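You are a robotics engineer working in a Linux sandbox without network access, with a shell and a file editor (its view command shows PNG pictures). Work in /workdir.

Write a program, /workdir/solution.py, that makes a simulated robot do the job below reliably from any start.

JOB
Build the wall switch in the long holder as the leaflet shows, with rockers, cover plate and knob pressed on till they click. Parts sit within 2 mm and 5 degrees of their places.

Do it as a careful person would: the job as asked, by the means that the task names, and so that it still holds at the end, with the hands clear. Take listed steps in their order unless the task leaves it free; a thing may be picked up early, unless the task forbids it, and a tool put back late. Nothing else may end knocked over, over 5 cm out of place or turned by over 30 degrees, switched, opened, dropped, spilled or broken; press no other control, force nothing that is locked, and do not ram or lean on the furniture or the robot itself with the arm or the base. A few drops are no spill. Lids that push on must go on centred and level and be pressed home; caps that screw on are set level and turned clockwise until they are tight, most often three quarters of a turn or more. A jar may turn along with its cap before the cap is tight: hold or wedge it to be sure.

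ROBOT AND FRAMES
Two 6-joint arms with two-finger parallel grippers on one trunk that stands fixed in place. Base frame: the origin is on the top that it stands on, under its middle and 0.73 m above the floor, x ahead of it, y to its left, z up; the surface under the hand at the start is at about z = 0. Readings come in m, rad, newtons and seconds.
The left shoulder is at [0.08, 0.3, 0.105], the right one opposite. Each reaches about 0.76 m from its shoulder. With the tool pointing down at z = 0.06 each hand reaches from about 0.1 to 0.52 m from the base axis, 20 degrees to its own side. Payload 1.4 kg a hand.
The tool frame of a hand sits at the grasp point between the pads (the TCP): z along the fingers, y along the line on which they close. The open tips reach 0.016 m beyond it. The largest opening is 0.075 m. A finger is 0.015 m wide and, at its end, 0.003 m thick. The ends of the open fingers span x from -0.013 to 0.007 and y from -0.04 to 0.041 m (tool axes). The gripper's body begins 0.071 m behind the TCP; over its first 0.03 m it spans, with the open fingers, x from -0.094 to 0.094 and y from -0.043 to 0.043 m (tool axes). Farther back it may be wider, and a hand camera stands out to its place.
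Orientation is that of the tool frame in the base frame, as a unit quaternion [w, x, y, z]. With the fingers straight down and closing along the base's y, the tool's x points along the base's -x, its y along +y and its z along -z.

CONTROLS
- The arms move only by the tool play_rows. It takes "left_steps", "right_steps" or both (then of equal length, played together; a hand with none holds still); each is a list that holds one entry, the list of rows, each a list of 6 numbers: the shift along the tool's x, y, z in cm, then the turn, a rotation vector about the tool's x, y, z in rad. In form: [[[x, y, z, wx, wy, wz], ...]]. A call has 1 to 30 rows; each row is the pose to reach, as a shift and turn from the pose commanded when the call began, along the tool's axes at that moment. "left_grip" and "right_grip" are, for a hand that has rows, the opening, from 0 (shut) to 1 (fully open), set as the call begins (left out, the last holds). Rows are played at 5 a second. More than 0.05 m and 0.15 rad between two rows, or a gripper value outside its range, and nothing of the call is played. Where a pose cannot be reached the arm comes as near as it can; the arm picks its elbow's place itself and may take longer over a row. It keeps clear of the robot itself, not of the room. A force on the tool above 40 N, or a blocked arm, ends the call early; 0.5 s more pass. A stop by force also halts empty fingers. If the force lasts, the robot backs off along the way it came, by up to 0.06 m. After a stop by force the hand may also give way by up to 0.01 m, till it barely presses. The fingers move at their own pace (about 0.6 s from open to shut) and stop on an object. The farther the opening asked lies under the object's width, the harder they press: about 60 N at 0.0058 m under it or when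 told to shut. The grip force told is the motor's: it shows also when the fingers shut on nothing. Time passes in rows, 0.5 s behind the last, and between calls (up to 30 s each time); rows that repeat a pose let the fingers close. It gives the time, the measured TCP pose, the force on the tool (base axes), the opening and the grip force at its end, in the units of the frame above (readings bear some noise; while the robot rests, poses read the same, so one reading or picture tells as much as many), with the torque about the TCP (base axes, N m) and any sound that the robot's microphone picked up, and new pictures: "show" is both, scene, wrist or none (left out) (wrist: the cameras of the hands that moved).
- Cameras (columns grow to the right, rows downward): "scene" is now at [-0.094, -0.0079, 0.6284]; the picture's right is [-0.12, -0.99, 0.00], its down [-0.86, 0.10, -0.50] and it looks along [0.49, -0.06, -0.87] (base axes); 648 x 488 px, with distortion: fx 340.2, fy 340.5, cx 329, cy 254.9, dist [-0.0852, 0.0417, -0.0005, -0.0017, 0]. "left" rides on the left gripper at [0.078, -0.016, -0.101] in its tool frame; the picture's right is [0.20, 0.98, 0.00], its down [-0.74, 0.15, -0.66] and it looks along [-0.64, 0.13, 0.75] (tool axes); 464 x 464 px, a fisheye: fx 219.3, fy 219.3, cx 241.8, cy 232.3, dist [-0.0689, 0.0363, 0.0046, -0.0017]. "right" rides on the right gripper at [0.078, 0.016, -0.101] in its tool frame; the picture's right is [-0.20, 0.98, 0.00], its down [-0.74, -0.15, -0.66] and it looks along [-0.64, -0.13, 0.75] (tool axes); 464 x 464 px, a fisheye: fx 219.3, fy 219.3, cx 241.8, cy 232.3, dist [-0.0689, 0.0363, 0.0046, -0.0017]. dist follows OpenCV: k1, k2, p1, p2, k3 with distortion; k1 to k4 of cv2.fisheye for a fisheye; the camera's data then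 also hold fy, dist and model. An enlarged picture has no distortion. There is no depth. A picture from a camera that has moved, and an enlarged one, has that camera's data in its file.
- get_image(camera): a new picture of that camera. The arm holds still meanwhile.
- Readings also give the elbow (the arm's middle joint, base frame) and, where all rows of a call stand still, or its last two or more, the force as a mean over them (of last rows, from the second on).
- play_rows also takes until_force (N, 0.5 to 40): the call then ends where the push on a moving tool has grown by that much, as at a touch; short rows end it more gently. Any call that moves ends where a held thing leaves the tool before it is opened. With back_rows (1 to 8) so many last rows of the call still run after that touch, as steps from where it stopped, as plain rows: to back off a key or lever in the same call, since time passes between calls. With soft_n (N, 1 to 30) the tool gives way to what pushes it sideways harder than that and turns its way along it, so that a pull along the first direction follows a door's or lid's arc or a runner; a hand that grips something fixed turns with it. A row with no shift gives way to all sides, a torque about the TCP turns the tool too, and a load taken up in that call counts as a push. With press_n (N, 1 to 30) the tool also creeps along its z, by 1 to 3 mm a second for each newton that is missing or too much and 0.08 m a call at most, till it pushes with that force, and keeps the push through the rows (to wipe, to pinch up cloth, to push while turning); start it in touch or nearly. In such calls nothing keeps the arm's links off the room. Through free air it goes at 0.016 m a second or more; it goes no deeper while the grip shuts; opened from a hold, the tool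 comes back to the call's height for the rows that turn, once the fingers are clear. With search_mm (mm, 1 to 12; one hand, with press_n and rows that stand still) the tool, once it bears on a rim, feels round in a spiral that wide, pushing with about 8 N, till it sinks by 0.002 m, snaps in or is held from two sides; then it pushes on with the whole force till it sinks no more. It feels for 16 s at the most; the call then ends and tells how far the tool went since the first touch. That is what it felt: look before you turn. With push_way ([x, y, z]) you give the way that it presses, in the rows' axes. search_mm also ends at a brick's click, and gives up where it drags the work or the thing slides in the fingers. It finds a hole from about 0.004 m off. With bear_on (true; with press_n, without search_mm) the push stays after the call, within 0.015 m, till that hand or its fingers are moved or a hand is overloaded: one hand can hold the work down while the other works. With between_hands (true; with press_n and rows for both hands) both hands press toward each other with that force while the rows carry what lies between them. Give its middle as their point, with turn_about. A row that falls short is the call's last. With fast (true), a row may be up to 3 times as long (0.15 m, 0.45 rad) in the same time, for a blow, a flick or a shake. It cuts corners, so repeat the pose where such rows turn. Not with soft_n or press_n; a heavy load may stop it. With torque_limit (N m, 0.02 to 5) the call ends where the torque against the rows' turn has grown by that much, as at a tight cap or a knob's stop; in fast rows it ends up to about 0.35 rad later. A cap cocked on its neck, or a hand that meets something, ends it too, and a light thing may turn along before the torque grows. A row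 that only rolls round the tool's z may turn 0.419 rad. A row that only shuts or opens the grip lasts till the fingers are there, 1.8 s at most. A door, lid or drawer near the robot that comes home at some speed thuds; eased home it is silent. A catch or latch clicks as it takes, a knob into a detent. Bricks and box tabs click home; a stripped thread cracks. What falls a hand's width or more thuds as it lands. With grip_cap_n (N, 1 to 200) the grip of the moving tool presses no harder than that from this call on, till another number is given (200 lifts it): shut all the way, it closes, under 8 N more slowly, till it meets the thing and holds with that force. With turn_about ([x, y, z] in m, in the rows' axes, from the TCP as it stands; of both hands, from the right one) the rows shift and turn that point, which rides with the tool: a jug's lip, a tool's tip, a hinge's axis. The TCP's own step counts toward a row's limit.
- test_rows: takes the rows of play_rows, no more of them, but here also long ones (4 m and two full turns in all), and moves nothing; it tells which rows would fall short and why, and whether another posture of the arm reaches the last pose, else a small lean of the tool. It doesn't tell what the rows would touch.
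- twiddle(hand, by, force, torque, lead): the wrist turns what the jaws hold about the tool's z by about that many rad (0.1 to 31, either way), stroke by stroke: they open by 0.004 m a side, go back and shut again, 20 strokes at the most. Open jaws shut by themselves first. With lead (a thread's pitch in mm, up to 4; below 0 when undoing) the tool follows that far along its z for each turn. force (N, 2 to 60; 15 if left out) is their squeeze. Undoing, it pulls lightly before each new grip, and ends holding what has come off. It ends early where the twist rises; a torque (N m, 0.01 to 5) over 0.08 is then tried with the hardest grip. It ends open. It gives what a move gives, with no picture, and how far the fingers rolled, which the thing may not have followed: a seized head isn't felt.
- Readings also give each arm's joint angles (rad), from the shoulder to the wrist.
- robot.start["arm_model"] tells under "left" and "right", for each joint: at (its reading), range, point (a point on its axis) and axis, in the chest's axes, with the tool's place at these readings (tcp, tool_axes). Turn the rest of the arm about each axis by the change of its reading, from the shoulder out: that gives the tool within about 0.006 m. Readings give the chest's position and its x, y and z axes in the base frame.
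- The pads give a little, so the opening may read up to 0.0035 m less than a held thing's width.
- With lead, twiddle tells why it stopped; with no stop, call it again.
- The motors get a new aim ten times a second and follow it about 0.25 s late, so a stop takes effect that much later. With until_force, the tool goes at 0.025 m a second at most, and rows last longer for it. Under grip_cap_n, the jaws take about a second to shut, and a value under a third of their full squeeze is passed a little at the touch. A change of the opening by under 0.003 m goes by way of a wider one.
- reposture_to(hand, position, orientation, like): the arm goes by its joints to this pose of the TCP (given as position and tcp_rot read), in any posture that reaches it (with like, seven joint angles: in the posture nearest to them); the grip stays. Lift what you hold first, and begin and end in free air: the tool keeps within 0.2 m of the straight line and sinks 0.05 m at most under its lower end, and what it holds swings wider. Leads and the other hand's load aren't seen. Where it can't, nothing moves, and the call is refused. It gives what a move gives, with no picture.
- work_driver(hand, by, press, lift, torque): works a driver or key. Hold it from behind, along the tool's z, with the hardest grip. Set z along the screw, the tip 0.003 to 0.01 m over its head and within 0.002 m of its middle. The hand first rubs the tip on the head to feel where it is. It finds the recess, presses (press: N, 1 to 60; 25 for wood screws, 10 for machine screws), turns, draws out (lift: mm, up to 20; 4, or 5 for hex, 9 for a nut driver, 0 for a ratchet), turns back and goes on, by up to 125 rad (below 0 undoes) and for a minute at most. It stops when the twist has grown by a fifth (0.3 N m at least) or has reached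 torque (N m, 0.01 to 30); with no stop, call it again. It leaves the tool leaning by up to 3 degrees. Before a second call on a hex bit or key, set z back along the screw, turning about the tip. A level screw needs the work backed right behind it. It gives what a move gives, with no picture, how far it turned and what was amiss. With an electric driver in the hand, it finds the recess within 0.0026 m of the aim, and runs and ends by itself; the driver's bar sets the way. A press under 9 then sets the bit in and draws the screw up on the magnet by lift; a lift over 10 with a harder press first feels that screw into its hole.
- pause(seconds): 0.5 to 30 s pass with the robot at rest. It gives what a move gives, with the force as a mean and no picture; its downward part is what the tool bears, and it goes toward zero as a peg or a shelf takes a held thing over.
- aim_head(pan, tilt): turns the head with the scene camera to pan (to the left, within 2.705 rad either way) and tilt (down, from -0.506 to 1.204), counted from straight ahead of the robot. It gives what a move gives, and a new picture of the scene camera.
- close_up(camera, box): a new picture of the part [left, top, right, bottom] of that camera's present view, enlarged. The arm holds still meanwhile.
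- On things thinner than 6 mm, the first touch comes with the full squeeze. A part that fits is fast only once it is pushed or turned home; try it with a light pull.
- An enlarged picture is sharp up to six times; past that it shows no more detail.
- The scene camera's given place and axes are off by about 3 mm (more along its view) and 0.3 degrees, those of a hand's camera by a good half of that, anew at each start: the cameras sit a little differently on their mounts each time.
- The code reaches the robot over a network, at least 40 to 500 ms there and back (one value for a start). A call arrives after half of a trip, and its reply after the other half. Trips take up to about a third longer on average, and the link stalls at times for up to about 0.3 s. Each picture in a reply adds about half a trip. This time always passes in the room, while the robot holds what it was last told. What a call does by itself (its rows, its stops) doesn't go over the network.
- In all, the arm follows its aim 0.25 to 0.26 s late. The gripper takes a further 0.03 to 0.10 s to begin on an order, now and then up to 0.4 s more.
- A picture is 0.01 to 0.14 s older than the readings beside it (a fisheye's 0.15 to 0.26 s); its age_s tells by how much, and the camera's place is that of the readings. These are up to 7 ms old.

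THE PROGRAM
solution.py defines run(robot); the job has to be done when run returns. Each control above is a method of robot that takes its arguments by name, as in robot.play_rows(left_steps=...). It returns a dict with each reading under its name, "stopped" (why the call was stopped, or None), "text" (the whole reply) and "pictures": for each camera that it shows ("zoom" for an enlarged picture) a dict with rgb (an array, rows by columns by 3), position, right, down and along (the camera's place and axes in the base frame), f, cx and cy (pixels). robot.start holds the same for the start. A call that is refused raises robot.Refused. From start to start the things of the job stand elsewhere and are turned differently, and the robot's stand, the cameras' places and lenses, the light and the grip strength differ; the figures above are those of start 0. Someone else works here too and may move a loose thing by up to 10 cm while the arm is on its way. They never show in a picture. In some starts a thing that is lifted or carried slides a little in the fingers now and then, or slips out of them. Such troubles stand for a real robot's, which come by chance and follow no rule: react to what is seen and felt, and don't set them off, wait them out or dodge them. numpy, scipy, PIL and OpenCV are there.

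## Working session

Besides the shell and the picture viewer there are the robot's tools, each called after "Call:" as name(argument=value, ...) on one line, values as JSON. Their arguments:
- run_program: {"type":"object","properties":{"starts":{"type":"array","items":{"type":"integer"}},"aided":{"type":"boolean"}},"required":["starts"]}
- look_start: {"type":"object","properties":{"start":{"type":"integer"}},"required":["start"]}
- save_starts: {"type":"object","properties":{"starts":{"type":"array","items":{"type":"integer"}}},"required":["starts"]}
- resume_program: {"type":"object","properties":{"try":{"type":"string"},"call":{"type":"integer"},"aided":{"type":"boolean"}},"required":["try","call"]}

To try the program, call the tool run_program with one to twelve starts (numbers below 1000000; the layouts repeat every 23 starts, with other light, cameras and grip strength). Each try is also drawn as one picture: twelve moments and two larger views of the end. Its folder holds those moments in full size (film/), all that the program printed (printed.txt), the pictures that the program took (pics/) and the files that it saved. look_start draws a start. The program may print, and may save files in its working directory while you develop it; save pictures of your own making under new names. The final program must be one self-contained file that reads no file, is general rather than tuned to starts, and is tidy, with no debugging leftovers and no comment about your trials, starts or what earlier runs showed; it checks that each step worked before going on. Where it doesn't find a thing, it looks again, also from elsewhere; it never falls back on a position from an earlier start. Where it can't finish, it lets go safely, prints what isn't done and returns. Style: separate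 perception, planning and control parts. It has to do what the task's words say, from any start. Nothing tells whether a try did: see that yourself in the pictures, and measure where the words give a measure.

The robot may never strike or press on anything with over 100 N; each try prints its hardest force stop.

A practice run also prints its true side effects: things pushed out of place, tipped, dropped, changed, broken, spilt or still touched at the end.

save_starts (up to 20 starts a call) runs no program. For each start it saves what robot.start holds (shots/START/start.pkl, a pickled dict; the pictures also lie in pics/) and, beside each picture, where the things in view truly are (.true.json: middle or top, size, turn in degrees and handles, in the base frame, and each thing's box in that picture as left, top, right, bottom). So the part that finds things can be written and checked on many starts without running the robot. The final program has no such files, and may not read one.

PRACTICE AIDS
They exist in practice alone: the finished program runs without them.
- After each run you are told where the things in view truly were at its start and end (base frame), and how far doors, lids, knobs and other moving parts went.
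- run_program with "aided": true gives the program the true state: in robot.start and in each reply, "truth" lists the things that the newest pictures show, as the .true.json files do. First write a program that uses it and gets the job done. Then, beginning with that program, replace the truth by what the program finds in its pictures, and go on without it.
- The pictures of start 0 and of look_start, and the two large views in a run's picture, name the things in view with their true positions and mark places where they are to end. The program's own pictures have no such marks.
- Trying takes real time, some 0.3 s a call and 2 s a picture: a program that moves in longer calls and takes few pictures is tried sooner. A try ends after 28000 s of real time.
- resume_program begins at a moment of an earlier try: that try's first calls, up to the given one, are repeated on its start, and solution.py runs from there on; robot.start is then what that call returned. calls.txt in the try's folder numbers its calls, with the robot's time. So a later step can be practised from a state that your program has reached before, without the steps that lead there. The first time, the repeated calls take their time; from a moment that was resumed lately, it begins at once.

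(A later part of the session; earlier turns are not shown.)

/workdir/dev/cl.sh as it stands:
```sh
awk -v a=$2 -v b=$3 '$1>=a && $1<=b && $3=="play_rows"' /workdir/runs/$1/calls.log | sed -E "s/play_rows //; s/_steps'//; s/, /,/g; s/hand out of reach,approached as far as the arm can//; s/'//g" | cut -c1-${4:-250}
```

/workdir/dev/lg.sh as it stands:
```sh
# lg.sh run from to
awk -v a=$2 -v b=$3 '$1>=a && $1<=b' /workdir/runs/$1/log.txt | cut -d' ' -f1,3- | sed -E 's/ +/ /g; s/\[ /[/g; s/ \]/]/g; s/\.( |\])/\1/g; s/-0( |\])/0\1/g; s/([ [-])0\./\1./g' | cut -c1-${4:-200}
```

```bash
cd /workdir && n=$(grep "== 9" runs/016_start39/log.txt | cut -d' ' -f1); bash dev/lg.sh 016_start39 $n $((n+30)) 210 | sed 's/hand out of reach, approached as far as the arm can//' | head -36; bash dev/cl.sh 016_start39 $n $((n+22)) 230 | sed -E 's/\{.*\}//' | cut -c1-110
```

```text
242 CONFIRM contact slider [.74, .85] [.1 -.6 .4 -.2 1 -.2] 
242 == 9 red rocker
242 LEG left red 101,96 .93 turn 0 lean 0 open 56 cost .0 .0s
247 find ['red 31,146 .95']
247 !! SETBACK in locate : the red rocker is not where it was seen [.01]
247 LEG left red 31,146 .95 turn 180 lean 0 open 56 cost 4.2 1.5s
247 tight route -19
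248 # the left forearm leant on something, up to 20 N
249 # the left forearm leant on something, up to 8 N
250 locate [.95] miss [6.5 -4.5 30.2 -.4 -.2 -.1] moved [-3.4 1.9 .1] jump [-2.5 -1.9 .6 .4 -.7 0]
251 # left : row 1 (row 1: the arm would meet the robot's body; short by .012 m and .017 rad)
251 !! SETBACK in grab : the left arm was stopped: out of reach []
251 LEG left red 34,144 .95 turn 0 lean 0 open 56 cost 4.0 1.5s
251 tight route -17
252 # left : row 7 (row 7: the arm would meet the robot's body; short by .003 m and .087 rad) | the left forearm leant on something, up to 12 N
252 !! SETBACK in fetch : the left arm was stopped: out of reach []
252 LEG left red 34,144 .95 turn 0 lean 16 open 56 cost 5.5 1.6s
252 tight route -11
253 # left : row 3 (row 3: the arm would meet the robot's body; short by .004 m and .122 rad) | the left forearm leant on something, up to 10 N
254 # left : row 1 (row 1: the arm would meet the robot's body; short by .007 m and .14 rad) | the left forearm leant on something, up to 8 N
254 !! SETBACK in fetch : the left arm was stopped: out of reach []
254 LEG left red 34,144 .95 turn 180 lean 16 open 56 cost 5.6 1.7s
254 tight route -13
255 # left : row 1 (row 1: the arm would meet the robot's body; short by .034 m and .0 rad) | the left forearm leant on something, up to 8 N
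255 !! SETBACK in fetch : the left arm was stopped: out of reach []
255 LEG right red 34,144 .95 turn 0 lean 0 open 56 cost 7.5 RELAY [220 0 180] 1.7s
255 rest left [.09 .5 .15]
255 tight route -14
256 # left : row 1 (row 1: the arm would meet the robot's body; short by .036 m and .0 rad) | the left forearm leant on something, up to 8 N
256 !! SETBACK in wake : the left arm was stopped: out of reach []
256 LEG right red 34,144 .95 turn 0 lean 0 open 56 cost 7.5 RELAY [220 0 180] 1.6s
256 rest left [.09 .5 .15]
256 tight route -14
257 # left : row 1 (row 1: the arm would meet the robot's body; short by .037 m and .0 rad) | the left forearm leant on something, up to 8 N
257 !! SETBACK in wake : the left arm was stopped: out of reach []
257 LEG right red 34,144 .95 turn 0 lean 0 open 56 cost 7.5 RELAY [220 0 180] 1.6s
243 496.9  ([0.11,0.1118,0.0569],[-0.7,0.0,0.9],0.0558,[1.23,-0.049,0.0,2.159,1.093,1.593,0.461]) []
244 498.6  ([0.1118,0.1125,0.0516],[-0.2,-0.7,1.0],0.0558,[1.211,-0.042,0.0,2.175,1.068,1.578,0.442]) []
246 501.3  ([0.1127,0.1111,0.1212],[1.0,-1.4,0.6],0.0748,[1.21,-0.087,0.0,1.934,1.351,1.58,0.44]) []
248 510.5  ([0.0369,0.1148,0.1512],[1.8,0.6,0.2],0.0558,[1.923,-0.208,0.0,1.916,1.522,1.573,-1.262]) [the left
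249 514.1  ([0.049,0.1517,0.0502],[-1.8,0.7,0.6],0.0558,[1.948,-0.377,0.0,2.435,1.145,1.581,-1.33]) [the left 
251 515.5  ([0.0505,0.1505,0.0407],[-1.1,1.4,-0.3],0.0558,[1.943,-0.37,0.0,2.47,1.098,1.587,-1.34]) ["left : r
252 519.6  ([0.035,0.119,0.1526],[-1.9,5.7,-1.4],0.0558,[1.951,-0.201,0.0,1.911,1.546,1.585,-1.262]) ["left : 
253 522.9  ([0.0333,0.1135,0.1513],[-0.2,4.5,-1.5],0.0558,[1.953,-0.215,0.0,1.922,1.508,1.59,-1.244]) ["left :
254 523.9  ([0.0333,0.1136,0.1513],[2.0,4.4,-0.7],0.0558,[1.953,-0.213,0.0,1.922,1.51,1.59,-1.244]) ["left : r
255 526.7  ([0.0333,0.1136,0.1514],[0.3,3.4,-0.6],0.0558,[1.953,-0.213,0.0,1.92,1.51,1.59,-1.244]) ["left : ro
256 530.0  ([0.0334,0.1137,0.1515],[1.1,3.7,-0.6],0.0558,[1.953,-0.213,0.0,1.92,1.51,1.59,-1.244]) ["left : ro
257 533.1  ([0.0334,0.1138,0.1515],[1.5,3.0,-0.5],0.0558,[1.953,-0.213,0.0,1.92,1.511,1.59,-1.244]) ["left : r
258 536.1  ([0.0334,0.1138,0.1516],[1.5,3.7,-0.9],0.0558,[1.953,-0.213,0.0,1.92,1.511,1.59,-1.243]) ["left : r
259 539.2  ([0.0335,0.1138,0.1516],[1.7,2.7,-0.1],0.0558,[1.953,-0.213,0.0,1.92,1.511,1.592,-1.243]) ["left : 
260 542.2  ([0.0335,0.1139,0.1516],[1.4,3.6,-0.3],0.0558,[1.953,-0.213,0.0,1.92,1.511,1.592,-1.243]) ["left : 
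261 545.4  ([0.0335,0.1139,0.1516],[1.4,3.1,-0.3],0.0558,[1.953,-0.213,0.0,1.92,1.511,1.592,-1.243]) ["left : 
262 548.4  ([0.0335,0.1139,0.1517],[1.4,2.8,0.6],0.0558,[1.953,-0.213,0.0,1.92,1.511,1.592,-1.243]) ["left : r
263 551.5  ([0.0335,0.1139,0.1517],[0.9,2.2,0.2],0.0558,[1.953,-0.213,0.0,1.92,1.511,1.592,-1.243]) ["left : r
264 554.7  ([0.0336,0.1139,0.1517],[1.3,2.6,0.3],0.0558,[1.953,-0.213,0.0,1.92,1.511,1.592,-1.243]) ["left : r
```

```bash
cd /workdir && ls && wc -l src/*.py && cat src/00_head.py src/10_geometry.py src/50_kinematics.py src/27_hand.py
```

```text
dev
pics
runs
shots
snap
solution.py
src
start0
   27 src/00_head.py
  121 src/10_geometry.py
  117 src/20_shape.py
  139 src/25_kit.py
   66 src/27_hand.py
  218 src/30_view.py
   98 src/40_detect.py
   67 src/45_estimate.py
   79 src/50_kinematics.py
   88 src/55_steps.py
  247 src/57_plan.py
  218 src/60_arm.py
   81 src/65_scout.py
  309 src/70_fitter.py
 1875 total
"""Builds the wall switch in its holder, in the order that the leaflet shows.

The file has five parts: geometry, the kit's shapes, perception, planning and control.
Every part is located by fitting its edges to camera pictures.  The arms' own readings
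are a few degrees off, so each hand is steered by what its camera sees.
Lengths are in metres unless a name or a docstring says millimetres; angles are in radians.
"""
import itertools
import re
from contextlib import suppress
from dataclasses import astuple, dataclass, field, replace

import cv2
import numpy as np
from scipy import fft
from scipy.spatial import ConvexHull
from scipy.spatial.distance import cdist
from scipy.spatial.transform import Rotation

MM = 0.001
DEG = np.pi / 180
UP = np.array([0.0, 0.0, 1.0])
HANDS = ("left", "right")


class Setback(Exception):
    """A step did not work out and may be tried again."""
# ======================================================================================
# Geometry
# ======================================================================================

def rigid(turn=(0, 0, 0), shift=(0, 0, 0)):
    """A 4 x 4 pose from a rotation (vector or matrix) and a position."""
    turn = np.asarray(turn, float)
    pose = np.eye(4)
    pose[:3, :3] = turn if turn.ndim == 2 else cv2.Rodrigues(turn)[0]
    pose[:3, 3] = shift
    return pose


def flat(x=0.0, y=0.0, z=0.0, yaw=0.0):
    """A level pose."""
    return rigid((0, 0, yaw), (x, y, z))


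def inverse(pose):
    return rigid(pose[:3, :3].T, -pose[:3, :3].T @ pose[:3, 3])


def carry(pose, points):
    """Points given in a pose's axes, in the axes that the pose is given in."""
    return np.asarray(points, float) @ pose[:3, :3].T + pose[:3, 3]


def turn_of(pose):
    return Rotation.from_matrix(pose[:3, :3]).as_rotvec()


def offset_of(pose):
    """Shift and rotation vector of a pose, as six numbers."""
    return np.concatenate([pose[:3, 3], turn_of(pose)])


def nudged(pose, offset):
    """A pose moved by six numbers along and about its own axes."""
    return pose @ rigid(offset[3:], offset[:3])


def raised(pose, height):
    return flat(z=height) @ pose


def yaw_of(pose):
    return np.arctan2(pose[1, 0], pose[0, 0])


def tilt_of(pose):
    return np.arccos(np.clip(pose[2, 2], -1, 1))


def apart(first, second):
    """Level distance between two poses."""
    return np.linalg.norm(first[:2, 3] - second[:2, 3])


def wrapped(angle, period=2 * np.pi):
    return (angle + period / 2) % period - period / 2


def unit(vectors):
    vectors = np.asarray(vectors, float)
    return vectors / (np.linalg.norm(vectors, axis=-1, keepdims=True) + 1e-12)


def steps_between(first, last, length, angle):
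    """Evenly spaced poses after the first up to the last, no farther apart than given."""
    turn = turn_of(inverse(first) @ last)
    shift = last[:3, 3] - first[:3, 3]
    count = max(1, int(np.ceil(max(np.linalg.norm(shift) / length, np.linalg.norm(turn) / angle))))
    return [rigid(first[:3, :3] @ rigid(turn * k / count)[:3, :3], first[:3, 3] + shift * k / count)
            for k in range(1, count + 1)]


def box_corners(low, high):
    return np.array(list(itertools.product(*zip(low, high))), float)


class Solid:
    """A convex body, kept as its corners and its bounding planes."""

    def __init__(self, corners, planes=None):
        self.corners = np.asarray(corners, float)
        if planes is None:
            planes = np.unique(ConvexHull(self.corners).equations.round(7), axis=0)
        self.planes = planes

    def moved(self, pose):
        return Solid(carry(pose, self.corners), self.planes @ inverse(pose))

    def grown(self, margin):
        return Solid(self.corners, self.planes - (0, 0, 0, margin))

    def hides(self, eye, points, margin=0.0):
        """Which of the points the body, grown by a margin, hides from the eye."""
        at_eye = self.planes[:, :3] @ eye + self.planes[:, 3] - margin
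        rate = (points - eye) @ self.planes[:, :3].T
        crossing = -at_eye / np.where(np.abs(rate) < 1e-12, 1e-12, rate)
        enter = np.where(rate <= -1e-12, crossing, 0.0).max(axis=1)
        leave = np.where(rate > -1e-12, crossing, 1.0).min(axis=1)
        return np.maximum(enter, 0.0) < np.minimum(leave, 1.0)


def balls_of(points, radius):
    """Points with a radius as a fourth column."""
    return np.insert(np.asarray(points, float).reshape(-1, 3), 3, radius, axis=1)


class Obstacles:
    """Several solids, measured against in one go."""

    def __init__(self, solids):
        self.planes = np.concatenate([solid.planes for solid in solids])
        self.starts = np.cumsum([0] + [len(solid.planes) for solid in solids[:-1]])

    def clearance(self, balls):
        """A lower bound of the least gap between the balls and the solids."""
        gaps = np.maximum.reduceat(self.planes[:, :3] @ balls[:, :3].T + self.planes[:, 3:], self.starts)
        return (gaps.min(axis=0) - balls[:, 3]).min()
# ======================================================================================
# Planning
# ======================================================================================

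def downward(x, y, z, heading):
    """A tool pose with the fingers straight down and the camera's side toward a heading."""
    return flat(x, y, z, heading) @ rigid((np.pi, 0, 0))


class Linkage:
    """An arm's kinematics: a turning foot, three pitch joints, a wrist swing and a roll."""

    JOINTS = [0, 1, 3, 4, 5, 6]

    def __init__(self, model, chest):
        self.rest = np.array(model["at"])[self.JOINTS]
        self.limits = np.array(model["range"])[self.JOINTS]
        self.points = carry(chest, np.array(model["point"])[self.JOINTS])
        self.axes = unit(np.array(model["axis"])[self.JOINTS]) @ chest[:3, :3].T
        axes = Rotation.from_matrix(np.array(model["tool_axes"])).as_matrix()
        tools = [chest @ rigid(turn, model["tcp"]) for turn in (axes, axes.T)]
        self.tool = max(tools, key=lambda tool: abs(tool[:3, 2] @ self.axes[5]))
        self.foot, shoulder, elbow, knuckle = self.points[:4]
        wrist = self.points[5] + self.axes[5] * ((self.points[4] - self.points[5]) @ self.axes[5])
        self.wrist_in_tool = carry(inverse(self.tool), wrist)
        self.shoulder = np.array([np.linalg.norm((shoulder - self.foot)[:2]), shoulder[2]])
        self.lengths = np.linalg.norm(np.diff([shoulder, elbow, knuckle, wrist], axis=0), axis=1)
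        self.side = np.sign(self.axes[0, 2])
        self.zero = np.zeros(6)
        self.zero = self.rest - self.angles_for(self.tool)

    def forward(self, angles):
        """The tool's pose, and a point on and the direction of each joint's axis."""
        motion, points, axes = np.eye(4), [], []
        for point, axis, change in zip(self.points, self.axes, angles - self.rest):
            points.append(carry(motion, point))
            axes.append(motion[:3, :3] @ axis)
            turn = rigid(axis * change)[:3, :3]
            motion = motion @ rigid(turn, point - turn @ point)
        return motion @ self.tool, np.array(points), np.array(axes)

    def rates(self, angles):
        """How the tool moves, along and about its own axes, with each joint."""
        tool, points, axes = self.forward(angles)
        return np.vstack([(np.cross(axes, tool[:3, 3] - points) @ tool[:3, :3]).T, (axes @ tool[:3, :3]).T])

    def angles_for(self, tool):
        """The elbow-up joint angles for a tool pose, or None where the arm is too short."""
        wrist = carry(tool, self.wrist_in_tool)
        out = wrist - self.foot
        bearing = np.arctan2(out[1], out[0])
        x_axis, _, z_axis = (flat(yaw=-bearing) @ tool)[:3, :3].T
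        pitch = np.pi + np.arctan2(-z_axis[0], -z_axis[2])
        swing_axis = np.array([np.cos(pitch), 0, -np.sin(pitch)])
        roll = np.arctan2(np.linalg.det([swing_axis, x_axis, z_axis]), swing_axis @ x_axis)
        upper, fore, neck = self.lengths
        span = (np.hypot(*out[:2]), wrist[2]) - self.shoulder - neck * np.array([np.sin(pitch), np.cos(pitch)])
        cosine = (span @ span - upper ** 2 - fore ** 2) / (2 * upper * fore)
        if abs(cosine) > 1:
            return None
        bend = np.arccos(cosine)
        lean = np.arctan2(*span) - np.arctan2(fore * np.sin(bend), upper + fore * cosine)
        return self.zero + (self.side * bearing, lean, bend, pitch - lean - bend,
                            -self.side * np.arcsin(z_axis[1]), self.side * roll)

    def slack(self, tool):
        """How far the tightest joint stays from its end, or the elbow from straight; negative if beyond."""
        angles = self.angles_for(tool)
        if angles is None:
            return -1.0
        return min((angles - self.limits[:, 0]).min(), (self.limits[:, 1] - angles).min(),
                   0.5 * (angles[2] - self.zero[2] - 0.2))

    def eased(self, tool):
        """A tool pose, leant in or out as little as keeps the joints off their ends."""
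        axis = np.cross(UP, unit((tool[:3, 3] - self.foot) * (1, 1, 0)))
        leant = (rigid(rigid(axis * lean * DEG)[:3, :3] @ tool[:3, :3], tool[:3, 3])
                 for lean in sorted(range(-45, 46), key=abs))
        return next((pose for pose in leant if self.slack(pose) > 0.005), tool)
TIP = 16 * MM
WIDEST = 75 * MM
FINGER_FRONT = 7.3
# Along a finger, in millimetres of the tool's axes: z, x of its slanted back, its thickness.
FINGER_PROFILE = ((16, -5, 2.6), (0, -20, 6.5), (-25, -40, 15), (-43, -60, 24), (-56, -94, 30), (-72, -94, 30))


def finger_sections(opening, side):
    """The four corners of each cross-section of one finger, in the tool's axes."""
    return np.array([[(x, side * (opening / MM / 2 + out), z) for x in (FINGER_FRONT, back) for out in (0, thick)]
                     for z, back, thick in FINGER_PROFILE]) * MM


FINGER_SOLIDS = {side: [Solid(finger_sections(0, side)[rows].reshape(-1, 3)) for rows in ([0, 1], [1, 2, 3], [3, 4, 5])]
                 for side in (-1, 1)}
PALM = Solid(box_corners((-94, -55, -110), (10, 55, -66)) * MM)


def hand_solids(opening):
    return [PALM] + [solid.moved(flat(y=side * opening / 2))
                     for side, solids in FINGER_SOLIDS.items() for solid in solids]


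def between_pads(hold):
    """A part's pose in the tool's axes as the pads leave it: in the middle between them, and square to them."""
    axes = hold[:3, :3].T
    across = max([*axes, *-axes], key=lambda axis: axis[1])
    turn = rigid(np.cross(across, (0, 1, 0)))[:3, :3] @ hold[:3, :3]
    return rigid(turn, hold[:3, 3] * (1, 0, 1))


def finger_skin():
    """Points spread over the outside and the edges of a shut finger on the tool's +y side."""
    sections = finger_sections(0, 1)
    levels = np.vstack([np.linspace(low, high, count, endpoint=False)
                        for low, high, count in zip(sections, sections[1:], (4, 4, 1, 1, 1))])
    outside = np.linspace(levels[:, 1], levels[:, 3], 4).reshape(-1, 3)
    return np.vstack([outside, levels[:, 0], levels[:, 2]])


FINGER_SKIN = finger_skin()
PALM_SKIN = np.array(list(itertools.product(np.linspace(-94, 10, 5), np.linspace(-50, 50, 5), (-66, -88, -110)))) * MM
WRIST_BALLS = balls_of([(-0.044, 0, z) for z in (-0.11, -0.145, -0.18)], 0.038)


def hand_balls(opening, camera, load=()):
    """The hand, its camera and the points of a load as balls in the tool's axes."""
    finger = FINGER_SKIN + (0, opening / 2, 0)
    points = np.vstack([finger, finger * (1, -1, 1), PALM_SKIN, np.reshape(load, (-1, 3))])
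    return np.vstack([balls_of(points, 0), WRIST_BALLS, balls_of(camera + (0, 0, -0.014), 0.027)])


def fingers_shape(opening):
    """The fingers' outline as the hand's own camera sees it, in the tool's axes."""
    shape = Shape(0.6)
    front, end = (1, 0, 0), (0, 0, 1)
    for side in (-1, 1):
        def at(x, out, z):
            return x, side * (opening / MM / 2 + out), z
        inner = (0, -side, 0)
        shape.line(at(FINGER_FRONT, 0.5, 16), at(FINGER_FRONT, 2.0, 16), front, end, radius=1.5, weight=4)
        shape.line(at(FINGER_FRONT, 3.13, 14), at(FINGER_FRONT, 5.59, 0), front, (0, side, 0))
        shape.line(at(FINGER_FRONT, 6.46, -8), at(FINGER_FRONT, 11.66, -22), front, (0, side, 0.3), weight=0.5)
        shape.line(at(5, 0.23, 16), at(-3, 0.24, 16), end, inner)
        shape.line(at(-8, 0.24, 13), at(-26, 0.77, -7), (-1, 0, 1), inner, weight=0.5)
    return shape
```

```bash
cd /workdir && cat src/55_steps.py src/57_plan.py
```

```text
@dataclass(eq=False)
class Seat:
    """One step of the leaflet: a kind of part, and its place on the part that takes it."""
    kind: Kind
    base: object                # the seat of the part that takes it
    x_mm: float
    z_mm: float
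    pose: np.ndarray = None     # where the part sits, once it is in

    @property
    def place(self):
        return self.base.pose @ flat(self.x_mm * MM, 0, self.z_mm * MM)

    @property
    def stack(self):
        """The seats from the holder up to this one."""
        return (self.base.stack if self.base else []) + [self]


def leaflet_steps(holder_pose):
    """The holder and then the thirteen parts in the leaflet's order; x runs right as seen from the label."""
    holder = Seat(HOLDER, None, 0, 0, holder_pose)
    frame = Seat(FRAME, holder, 0, 11)
    modules = [Seat(kind, frame, (bay - 1.5) * BAY_PITCH, 3) for bay, kind in enumerate((BODY, BODY, BODY, DIMMER))]
    sliders = [Seat(SLIDER, body, 0, 14) for body in modules[:3]]
    rockers = [Seat(kind, slider, 0, 5) for kind, slider in zip((RED_ROCKER, WHITE_ROCKER, WHITE_ROCKER), sliders)]
    return [holder, frame, *modules, *sliders, *rockers, Seat(COVER, frame, 0, 12), Seat(KNOB, modules[3], 0, 20)]


class Bench:
    """What is known to stand on the bench.  Its constants are in the holder's axes."""

    WORK_AREA = np.array([(-0.46, -0.34), (0.45, 0.28)])
    KEEP_OUT = {"wall": ((-2, 0.42, -1), (2, 1, 2)), "sill": ((-0.16, 0.36, 0.18), (2, 1, 0.34)),
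                "shelf": ((-2, -2, -1), (-0.64, 1, 2)), "other kit": ((0.53, -0.2, 0), (2, 1, 0.11)),
                "other leaflet": ((0.5, 0.19, 0), (2, 1, 0.28))}

    def __init__(self, holder, leaflet):
        self.holder, self.leaflet = holder, leaflet
        self.seats = leaflet_steps(holder)
        self.loose = []
        self.furniture = [Solid(box_corners(*box)).moved(holder) for box in self.KEEP_OUT.values()]
        self.board = LEAFLET.solids[0].moved(leaflet)

    @property
    def filled(self):
        return [seat for seat in self.seats if seat.pose is not None]

    @property
    def empty(self):
        return [seat for seat in self.seats if seat.pose is None]

    @property
    def assembly(self):
        """The solids of the holder and of the parts in it."""
        return [solid for seat in self.filled for solid in seat.kind.solids(seat.pose)]

    @property
    def missing(self):
        """The kinds of which fewer parts have been found than are still to be fitted."""
        needed, found = [seat.kind for seat in self.empty], [part.kind for part in self.loose]
        return [kind for kind in dict.fromkeys(needed) if found.count(kind) < needed.count(kind)]

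    def stock(self, kind):
        """The loose parts of a kind; where more were sighted than the kit has left, the clearest."""
        parts = sorted((part for part in self.loose if part.kind is kind), key=lambda part: -part.support)
        return parts[:[seat.kind for seat in self.empty].count(kind)]

    def covers(self, point, margin=0.0):
        """Whether a point lies in the work area, grown by a margin."""
        spot = carry(inverse(self.holder), (*point[:2], 0))[:2]
        return (spot > self.WORK_AREA[0] - margin).all() and (spot < self.WORK_AREA[1] + margin).all()

    def note(self, sightings):
        """Takes in parts that were seen; they replace what was thought to lie there."""
        taken = Obstacles([self.board, *HOLDER.solids(self.holder)])
        fresh = [part for part in distinct(sightings) if self.covers(part.pose[:3, 3])
                 and taken.clearance(balls_of([part.pose[:3, 3] + 5 * MM * UP], 0)) > 0]
        for old, new in itertools.product(self.loose, fresh):
            if old.kind is new.kind and apart(old.pose, new.pose) < 10 * MM:
                new.failed_grasps = old.failed_grasps
        self.loose = fresh + [old for old in self.loose if not any(overlap(old, new) for new in fresh)]

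    def solids(self, without=()):
        """Everything that an arm has to keep clear of, but for the given parts and seats."""
        things = [thing for thing in self.loose + self.filled if thing not in without]
        return [*self.furniture, self.board.grown(6 * MM),
                *(solid for thing in things for solid in thing.kind.solids(thing.pose))]
def grasp_of(kind, turn, lean=0.0, cant=0.0, along=0.0):
    """The tool's pose in a part's axes: turned, leaning toward the camera's side, canted aside, shifted along it."""
    tips = kind.tips_mm * MM + 5 * MM * abs(np.sin(lean))
    tilt = rigid((cant, 0, 0)) @ rigid((0, -lean, 0))
    return downward(along, 0, tips, turn) @ tilt @ rigid(shift=(1.5 * MM, 0, -TIP))


def width_of(kind, grasp):
    return kind.size[np.argmax(np.abs(grasp[:3, 1]))]


def limb(start, end, radius):
    """A solid round a stretch."""
    rays = unit([ray for ray in itertools.product((-1, 0, 1), repeat=3) if np.count_nonzero(ray) == 2])
    return Solid(np.vstack([start + 1.25 * radius * rays, end + 1.25 * radius * rays]))


@dataclass
class Leg:
    """One arm's errand: a part, how it is gripped, and its turn in its seat or else its spot on the bench."""
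    arm: object
    part: Sighting
    grasp: np.ndarray
    opening: float
    cost: float
    turn: np.ndarray = None
    spot: np.ndarray = None


class Planner:
    """Chooses arms, grasps and routes."""

    TRAVEL_TIPS = 85 * MM
    DETOURS = ((np.inf, 0), (0.38, 0), (0.32, 0), (0.27, 0), (0.27, 0.15), (0.24, 0), (0.22, 0), (0.22, 0.15))
    FITTING_TILTS = np.array([(lean, 0) for lean in (0, 8, 16, 22)]) * DEG
    RELAY_TILTS = np.array(list(itertools.product((0, 12, -12, 22, -22, 32, -32, 42), (0, 7, -7, 13, -13)))) * DEG
    RELAY_COST = 3.5
    POLE = [limb(np.array([0.005, 0, -0.04]), np.array([0.005, 0, -0.02]), 0.06),
            limb(np.array([0.005, 0, 0]), np.array([-0.17, 0, 0.6]), 0.03),
            Solid(box_corners((-0.036, -0.036, 0), (0.036, 0.036, 0.115)))]
    FLOOR = Solid(box_corners((-2, -2, -1), (2, 2, -6 * MM)))

    def __init__(self, bench, arms):
        self.bench, self.arms = bench, arms
        feet = [arm.linkage.foot * (1, 1, 0) for arm in arms]
        self.feet = {arm: limb(foot, foot + 0.105 * UP, 0.05) for arm, foot in zip(arms, feet)}
        self.stand = [*self.POLE, *(Solid(foot + box_corners((-0.037, -0.104, -0.01), (0.037, 0.104, 0.071)))
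                                    for foot in feet)]
        self.body = Obstacles(self.stand)

    def obstacles(self, arm, without=(), also=()):
        feet = [foot for other, foot in self.feet.items() if other is not arm]
        return Obstacles([*self.bench.solids(without), *feet, *also])

    def gaps(self, arm, tool, opening, obstacles, load=()):
        """How far the arm, its hand and the points of a load stay from the robot itself, and from the obstacles."""
        angles = arm.linkage.angles_for(tool)
        if angles is None:
            return -1.0, -1.0
        foot, shoulder, elbow, knuckle = arm.linkage.forward(angles)[1][:4]
        hand = hand_balls(opening, arm.mount[:3, 3], load)
        hand[:, :3] = carry(tool, hand[:, :3])
        balls = np.vstack([hand, balls_of(np.linspace(elbow, knuckle, 5), 0.05)])
        trunk = np.vstack([np.linspace(foot * (1, 1, 0), shoulder, 4), np.linspace(shoulder, elbow, 8)])
        own = (cdist(hand[:, :3], trunk).min(axis=1) - hand[:, 3]).min() - 0.046
        return min(own, self.body.clearance(balls)), obstacles.clearance(balls)

    def clearance(self, arm, tool, opening, obstacles, load=()):
        own, room = self.gaps(arm, tool, opening, obstacles, load)
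        return min(own - 5 * MM, room)

    def strain(self, arm, tool, rise, opening, obstacles):
        """The cost of working at a tool pose and up to a rise above it; infinite where the arm cannot."""
        slack = min(arm.slack(tool), arm.slack(raised(tool, rise))) if arm.linkage.slack(tool) > -0.1 else -1.0
        own, room = self.gaps(arm, tool, opening, obstacles) if slack > 0.05 else (-1.0, -1.0)
        if min(own, room) < -1 * MM:
            return np.inf
        return 15 * max(0.0, 0.18 - slack) + 4 * max(0.0, 1 - room / (5 * MM), 1 - own / (18 * MM))

    def pickups(self, arm, part, turns, tilts, shifts=(0,)):
        """The ways in which an arm can pick a part up, the easiest first."""
        obstacles = self.obstacles(arm, [part])
        legs = []
        turns = np.arange(12) * 30 * DEG if part.kind.round else turns
        for turn, (lean, cant), along in itertools.product(turns, tilts, shifts):
            grasp = grasp_of(part.kind, turn, lean, cant, along)
            cost = abs(lean) / (20 * DEG) + (lean / (18 * DEG)) ** 2 + abs(cant) / (5 * DEG) + abs(along) / (20 * MM)
            cost += 4 * sum(side == arm.side and np.allclose(grasp, tried, atol=likeness)
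                            for side, tried in part.failed_grasps for likeness in (0.01, 0.25))
            options = []
            for gap, extra in ((8 * MM, 0.0), (4.5 * MM, 1.0)):
                opening = min(WIDEST, width_of(part.kind, grasp) + 2 * gap)
                scrapes = carry(grasp, [(0, side * opening / 2, TIP) for side in (-1, 1)])[:, 2].min() < 0.9 * MM
                strain = np.inf if scrapes else self.strain(arm, part.pose @ grasp, 40 * MM, opening, obstacles)
                options.append(Leg(arm, part, grasp, opening, cost + extra + strain))
            legs.append(min(options, key=cost_of))
        return sorted((leg for leg in legs if leg.cost < np.inf), key=cost_of)

    def seat_strain(self, leg, seat, grasp):
        """The cost of working at a seat with a grasp given in the seat's axes."""
        obstacles = self.obstacles(leg.arm, [leg.part, *self.bench.filled])
        return self.strain(leg.arm, seat.place @ grasp, (seat.kind.entry_mm + 32) * MM, leg.opening, obstacles)

    def fitting(self, arm, part, seat):
        """The easiest leg that takes a part straight to its seat, or None."""
        legs = []
        for leg, heading in itertools.product(self.pickups(arm, part, (0, np.pi), self.FITTING_TILTS), (0, np.pi)):
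            turn = flat(yaw=heading - yaw_of(leg.grasp))
            legs.append(replace(leg, turn=turn, cost=leg.cost + self.seat_strain(leg, seat, turn @ leg.grasp)))
        return min((leg for leg in legs if leg.cost < np.inf), key=cost_of, default=None)

    def free_spots(self, part, near):
        """Level poses with room for a part and the fingers, those nearest to a point first."""
        obstacles = self.obstacles(None, [part], self.stand)
        half = part.kind.size[:2] / 2
        footprint = [(x, y, 2 * MM) for x in np.linspace(-half[0], half[0], 9 if part.kind.large else 3)
                     for y in np.linspace(-half[1], half[1], 4)]
        spots = [spot for spot in itertools.product(np.arange(0.06, 0.55, 0.02), np.arange(-0.44, 0.45, 0.02))
                 if self.bench.covers(spot, -30 * MM - part.kind.radius)]
        spots.sort(key=lambda spot: np.linalg.norm(spot - near[:2]))
        for room in (22 * MM, 12 * MM):
            for spot, yaw in itertools.product(spots, np.arange(6) * 30 * DEG):
                pose = flat(*spot, 0, yaw)
                if obstacles.clearance(balls_of(carry(pose, footprint), 0)) > room:
                    yield pose

    def setting_down(self, leg, spot):
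        """A leg completed by the easier way of setting its part down on a spot."""
        obstacles = self.obstacles(leg.arm, [leg.part], [self.FLOOR])
        places = [spot @ flat(yaw=turn) for turn in (0, np.pi)]
        return min((replace(leg, spot=place,
                            cost=leg.cost + self.strain(leg.arm, place @ leg.grasp, 40 * MM, leg.opening, obstacles))
                    for place in places), key=cost_of)

    def parking_for(self, arm):
        """Where an arm can put down the part that it holds: level if the hand can lean so far, else on one edge."""
        part = Sighting(arm.held, arm.tool @ arm.hold, 1.0)
        near = 0.55 * self.bench.holder[:3, 3] + 0.45 * arm.linkage.foot
        spots = list(itertools.islice(self.free_spots(part, near), 400))
        for grasp in (inverse(arm.hold), grasp_of(arm.held, yaw_of(inverse(arm.hold)))):
            leg = Leg(arm, part, grasp, min(WIDEST, arm.opening + 12 * MM), 0.0)
            leg = min((self.setting_down(replace(leg, cost=rank / 200), spot) for rank, spot in enumerate(spots)),
                      key=cost_of)
            if leg.cost < np.inf:
                place = leg.spot @ grasp @ arm.hold
                return raised(place, -carry(place, part.kind.corners)[:, 2].min())
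        raise Setback(f"there is no room to put the {part.kind.name} down")

    def relay(self, part, seat):
        """The easiest leg that moves a part to a spot from which it can be fitted, or None."""
        turns = np.arange(0, 360, 180 if part.kind.large else 90) * DEG
        shifts = (0, -0.04, 0.04) if part.kind.large else (0,)
        pickups = [leg for arm in self.arms for leg in self.pickups(arm, part, turns, self.RELAY_TILTS, shifts)[:5]]
        between = np.mean([arm.linkage.foot for arm in self.arms], axis=0) + (0.17, 0, 0)
        legs = []
        for spot in itertools.islice(self.free_spots(part, between), 600 if pickups else 0):
            onward = [self.fitting(arm, Sighting(part.kind, spot, 1.0), seat) for arm in self.arms]
            onward = min((leg.cost for leg in onward if leg), default=np.inf)
            if onward < self.RELAY_COST:
                leg = min((self.setting_down(leg, spot) for leg in pickups), key=cost_of)
                if leg.cost < np.inf:
                    legs.append(replace(leg, cost=leg.cost + onward + self.RELAY_COST))
            if len(legs) >= 12:
                break
        return min(legs, key=cost_of, default=None)

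    def next_leg(self, seat):
        """The leg that best brings a part nearer to a seat, or None."""
        parts = self.bench.stock(seat.kind)
        legs = [leg for part in parts for arm in self.arms if (leg := self.fitting(arm, part, seat))]
        if all(leg.cost > self.RELAY_COST for leg in legs):
            legs += [leg for part in parts if (leg := self.relay(part, seat))]
        return min(legs, key=cost_of, default=None)

    @staticmethod
    def drawn_in(arm, tool, radius):
        """A tool pose shifted till the wrist is within a radius of the arm's foot, yet has room to roll."""
        out = (carry(tool, arm.linkage.wrist_in_tool) - arm.linkage.foot) * (1, 1, 0)
        return rigid(shift=unit(out) * np.clip(np.linalg.norm(out), min(radius, 0.25), radius) - out) @ tool

    def aloft(self, arm, tool):
        """The pose at travelling height over a tool pose, drawn in where the arm is too short."""
        tool = raised(tool, max(0.0, self.TRAVEL_TIPS - carry(tool, (0, 0, TIP))[2]))
        options = [tool, *(self.drawn_in(arm, tool, radius) for radius in np.arange(0.56, 0.36, -0.01))]
        return next((option for option in options if arm.slack(option) > 0.04), arm.linkage.eased(tool))

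    @staticmethod
    def sweep(arm, first, last):
        """Tool poses after the first up to the last, with the joints turning evenly and the height held."""
        start, end = arm.linkage.angles_for(first), arm.linkage.angles_for(last)
        if start is None or end is None:
            return [last]
        poses = []
        for share in np.linspace(0, 1, int(np.abs(end - start).max() / 0.13) + 2)[1:-1]:
            tool = arm.linkage.forward(start + share * (end - start))[0]
            poses.append(raised(tool, first[2, 3] + share * (last[2, 3] - first[2, 3]) - tool[2, 3]))
        return poses + [last]

    def route(self, arm, goal, load=()):
        """Tool poses that lead up, across and down to a goal, and the least clearance on the way across."""
        others = [limb(*ends, 0.05) for other in self.arms if other is not arm for ends in other.stretches]
        obstacles = self.obstacles(arm, also=others)
        first, last = self.aloft(arm, arm.tool), self.aloft(arm, goal)
        enough = min(15 * MM, *(self.clearance(arm, end, WIDEST, obstacles, load) - MM for end in (first, last)))
        routes = []
        for radius, height in self.DETOURS:
            inner = [self.drawn_in(arm, raised(end, max(0.0, height - end[2, 3])), radius) for end in (first, last)]
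            corners = [first, *inner, last]
            poses = [pose for ends in zip(corners, corners[1:]) for pose in self.sweep(arm, *ends)]
            rooms = np.array([self.clearance(arm, pose, WIDEST, obstacles, load) for pose in poses])
            routes.append((np.square(np.minimum(rooms - 15 * MM, 0)).sum(), [first, *poses, goal], rooms.min()))
            if rooms.min() >= enough:
                break
        return min(routes, key=lambda route: route[0])[1:]

    @staticmethod
    def high_pose(arm, bearing, radius, height):
        spot = arm.linkage.foot[:2] + radius * np.array([np.cos(bearing), np.sin(bearing)])
        return downward(*spot, height, bearing + np.pi)

    def attainable(self, arm, tools):
        """Those of these high poses that an arm can get to with room to spare."""
        obstacles = self.obstacles(arm)
        enough = min(8 * MM, self.clearance(arm, self.aloft(arm, arm.tool), WIDEST, obstacles) - 3 * MM)
        return (tool for tool in tools if arm.slack(tool) > 0.03
                and self.clearance(arm, tool, WIDEST, obstacles) > 12 * MM and self.route(arm, tool)[1] > enough)

    def lookouts(self, arm, bearings, radius):
        """High poses round an arm's foot; the bearings count in degrees, outward from straight ahead."""
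        outward = DEG * np.sign(arm.linkage.foot[1])
        return self.attainable(arm, [self.high_pose(arm, bearing * outward, radius, 0.15) for bearing in bearings])

    def facing(self, arm, point):
        """A high pose from which a hand's camera sees a point on the bench."""
        out = (point - arm.linkage.foot)[:2]
        bearing, radius = np.arctan2(out[1], out[0]), min(np.linalg.norm(out) + 0.03, 0.42)
        tools = [self.high_pose(arm, bearing + aside * DEG, radius - back, 0.11)
                 for aside in (0, -12, 12, -24, 24) for back in (0, 0.03, 0.06, 0.1, 0.15)]
        return next(self.attainable(arm, tools), arm.tool)

    def rest_pose(self, arm):
        """Where an arm waits, out of the other's way and of the scene camera's view."""
        return next(self.lookouts(arm, (80, 60, 100, 40, 20, 0, -15, -30, -45, -60), 0.2), arm.tool)


def cost_of(leg):
    return leg.cost
```

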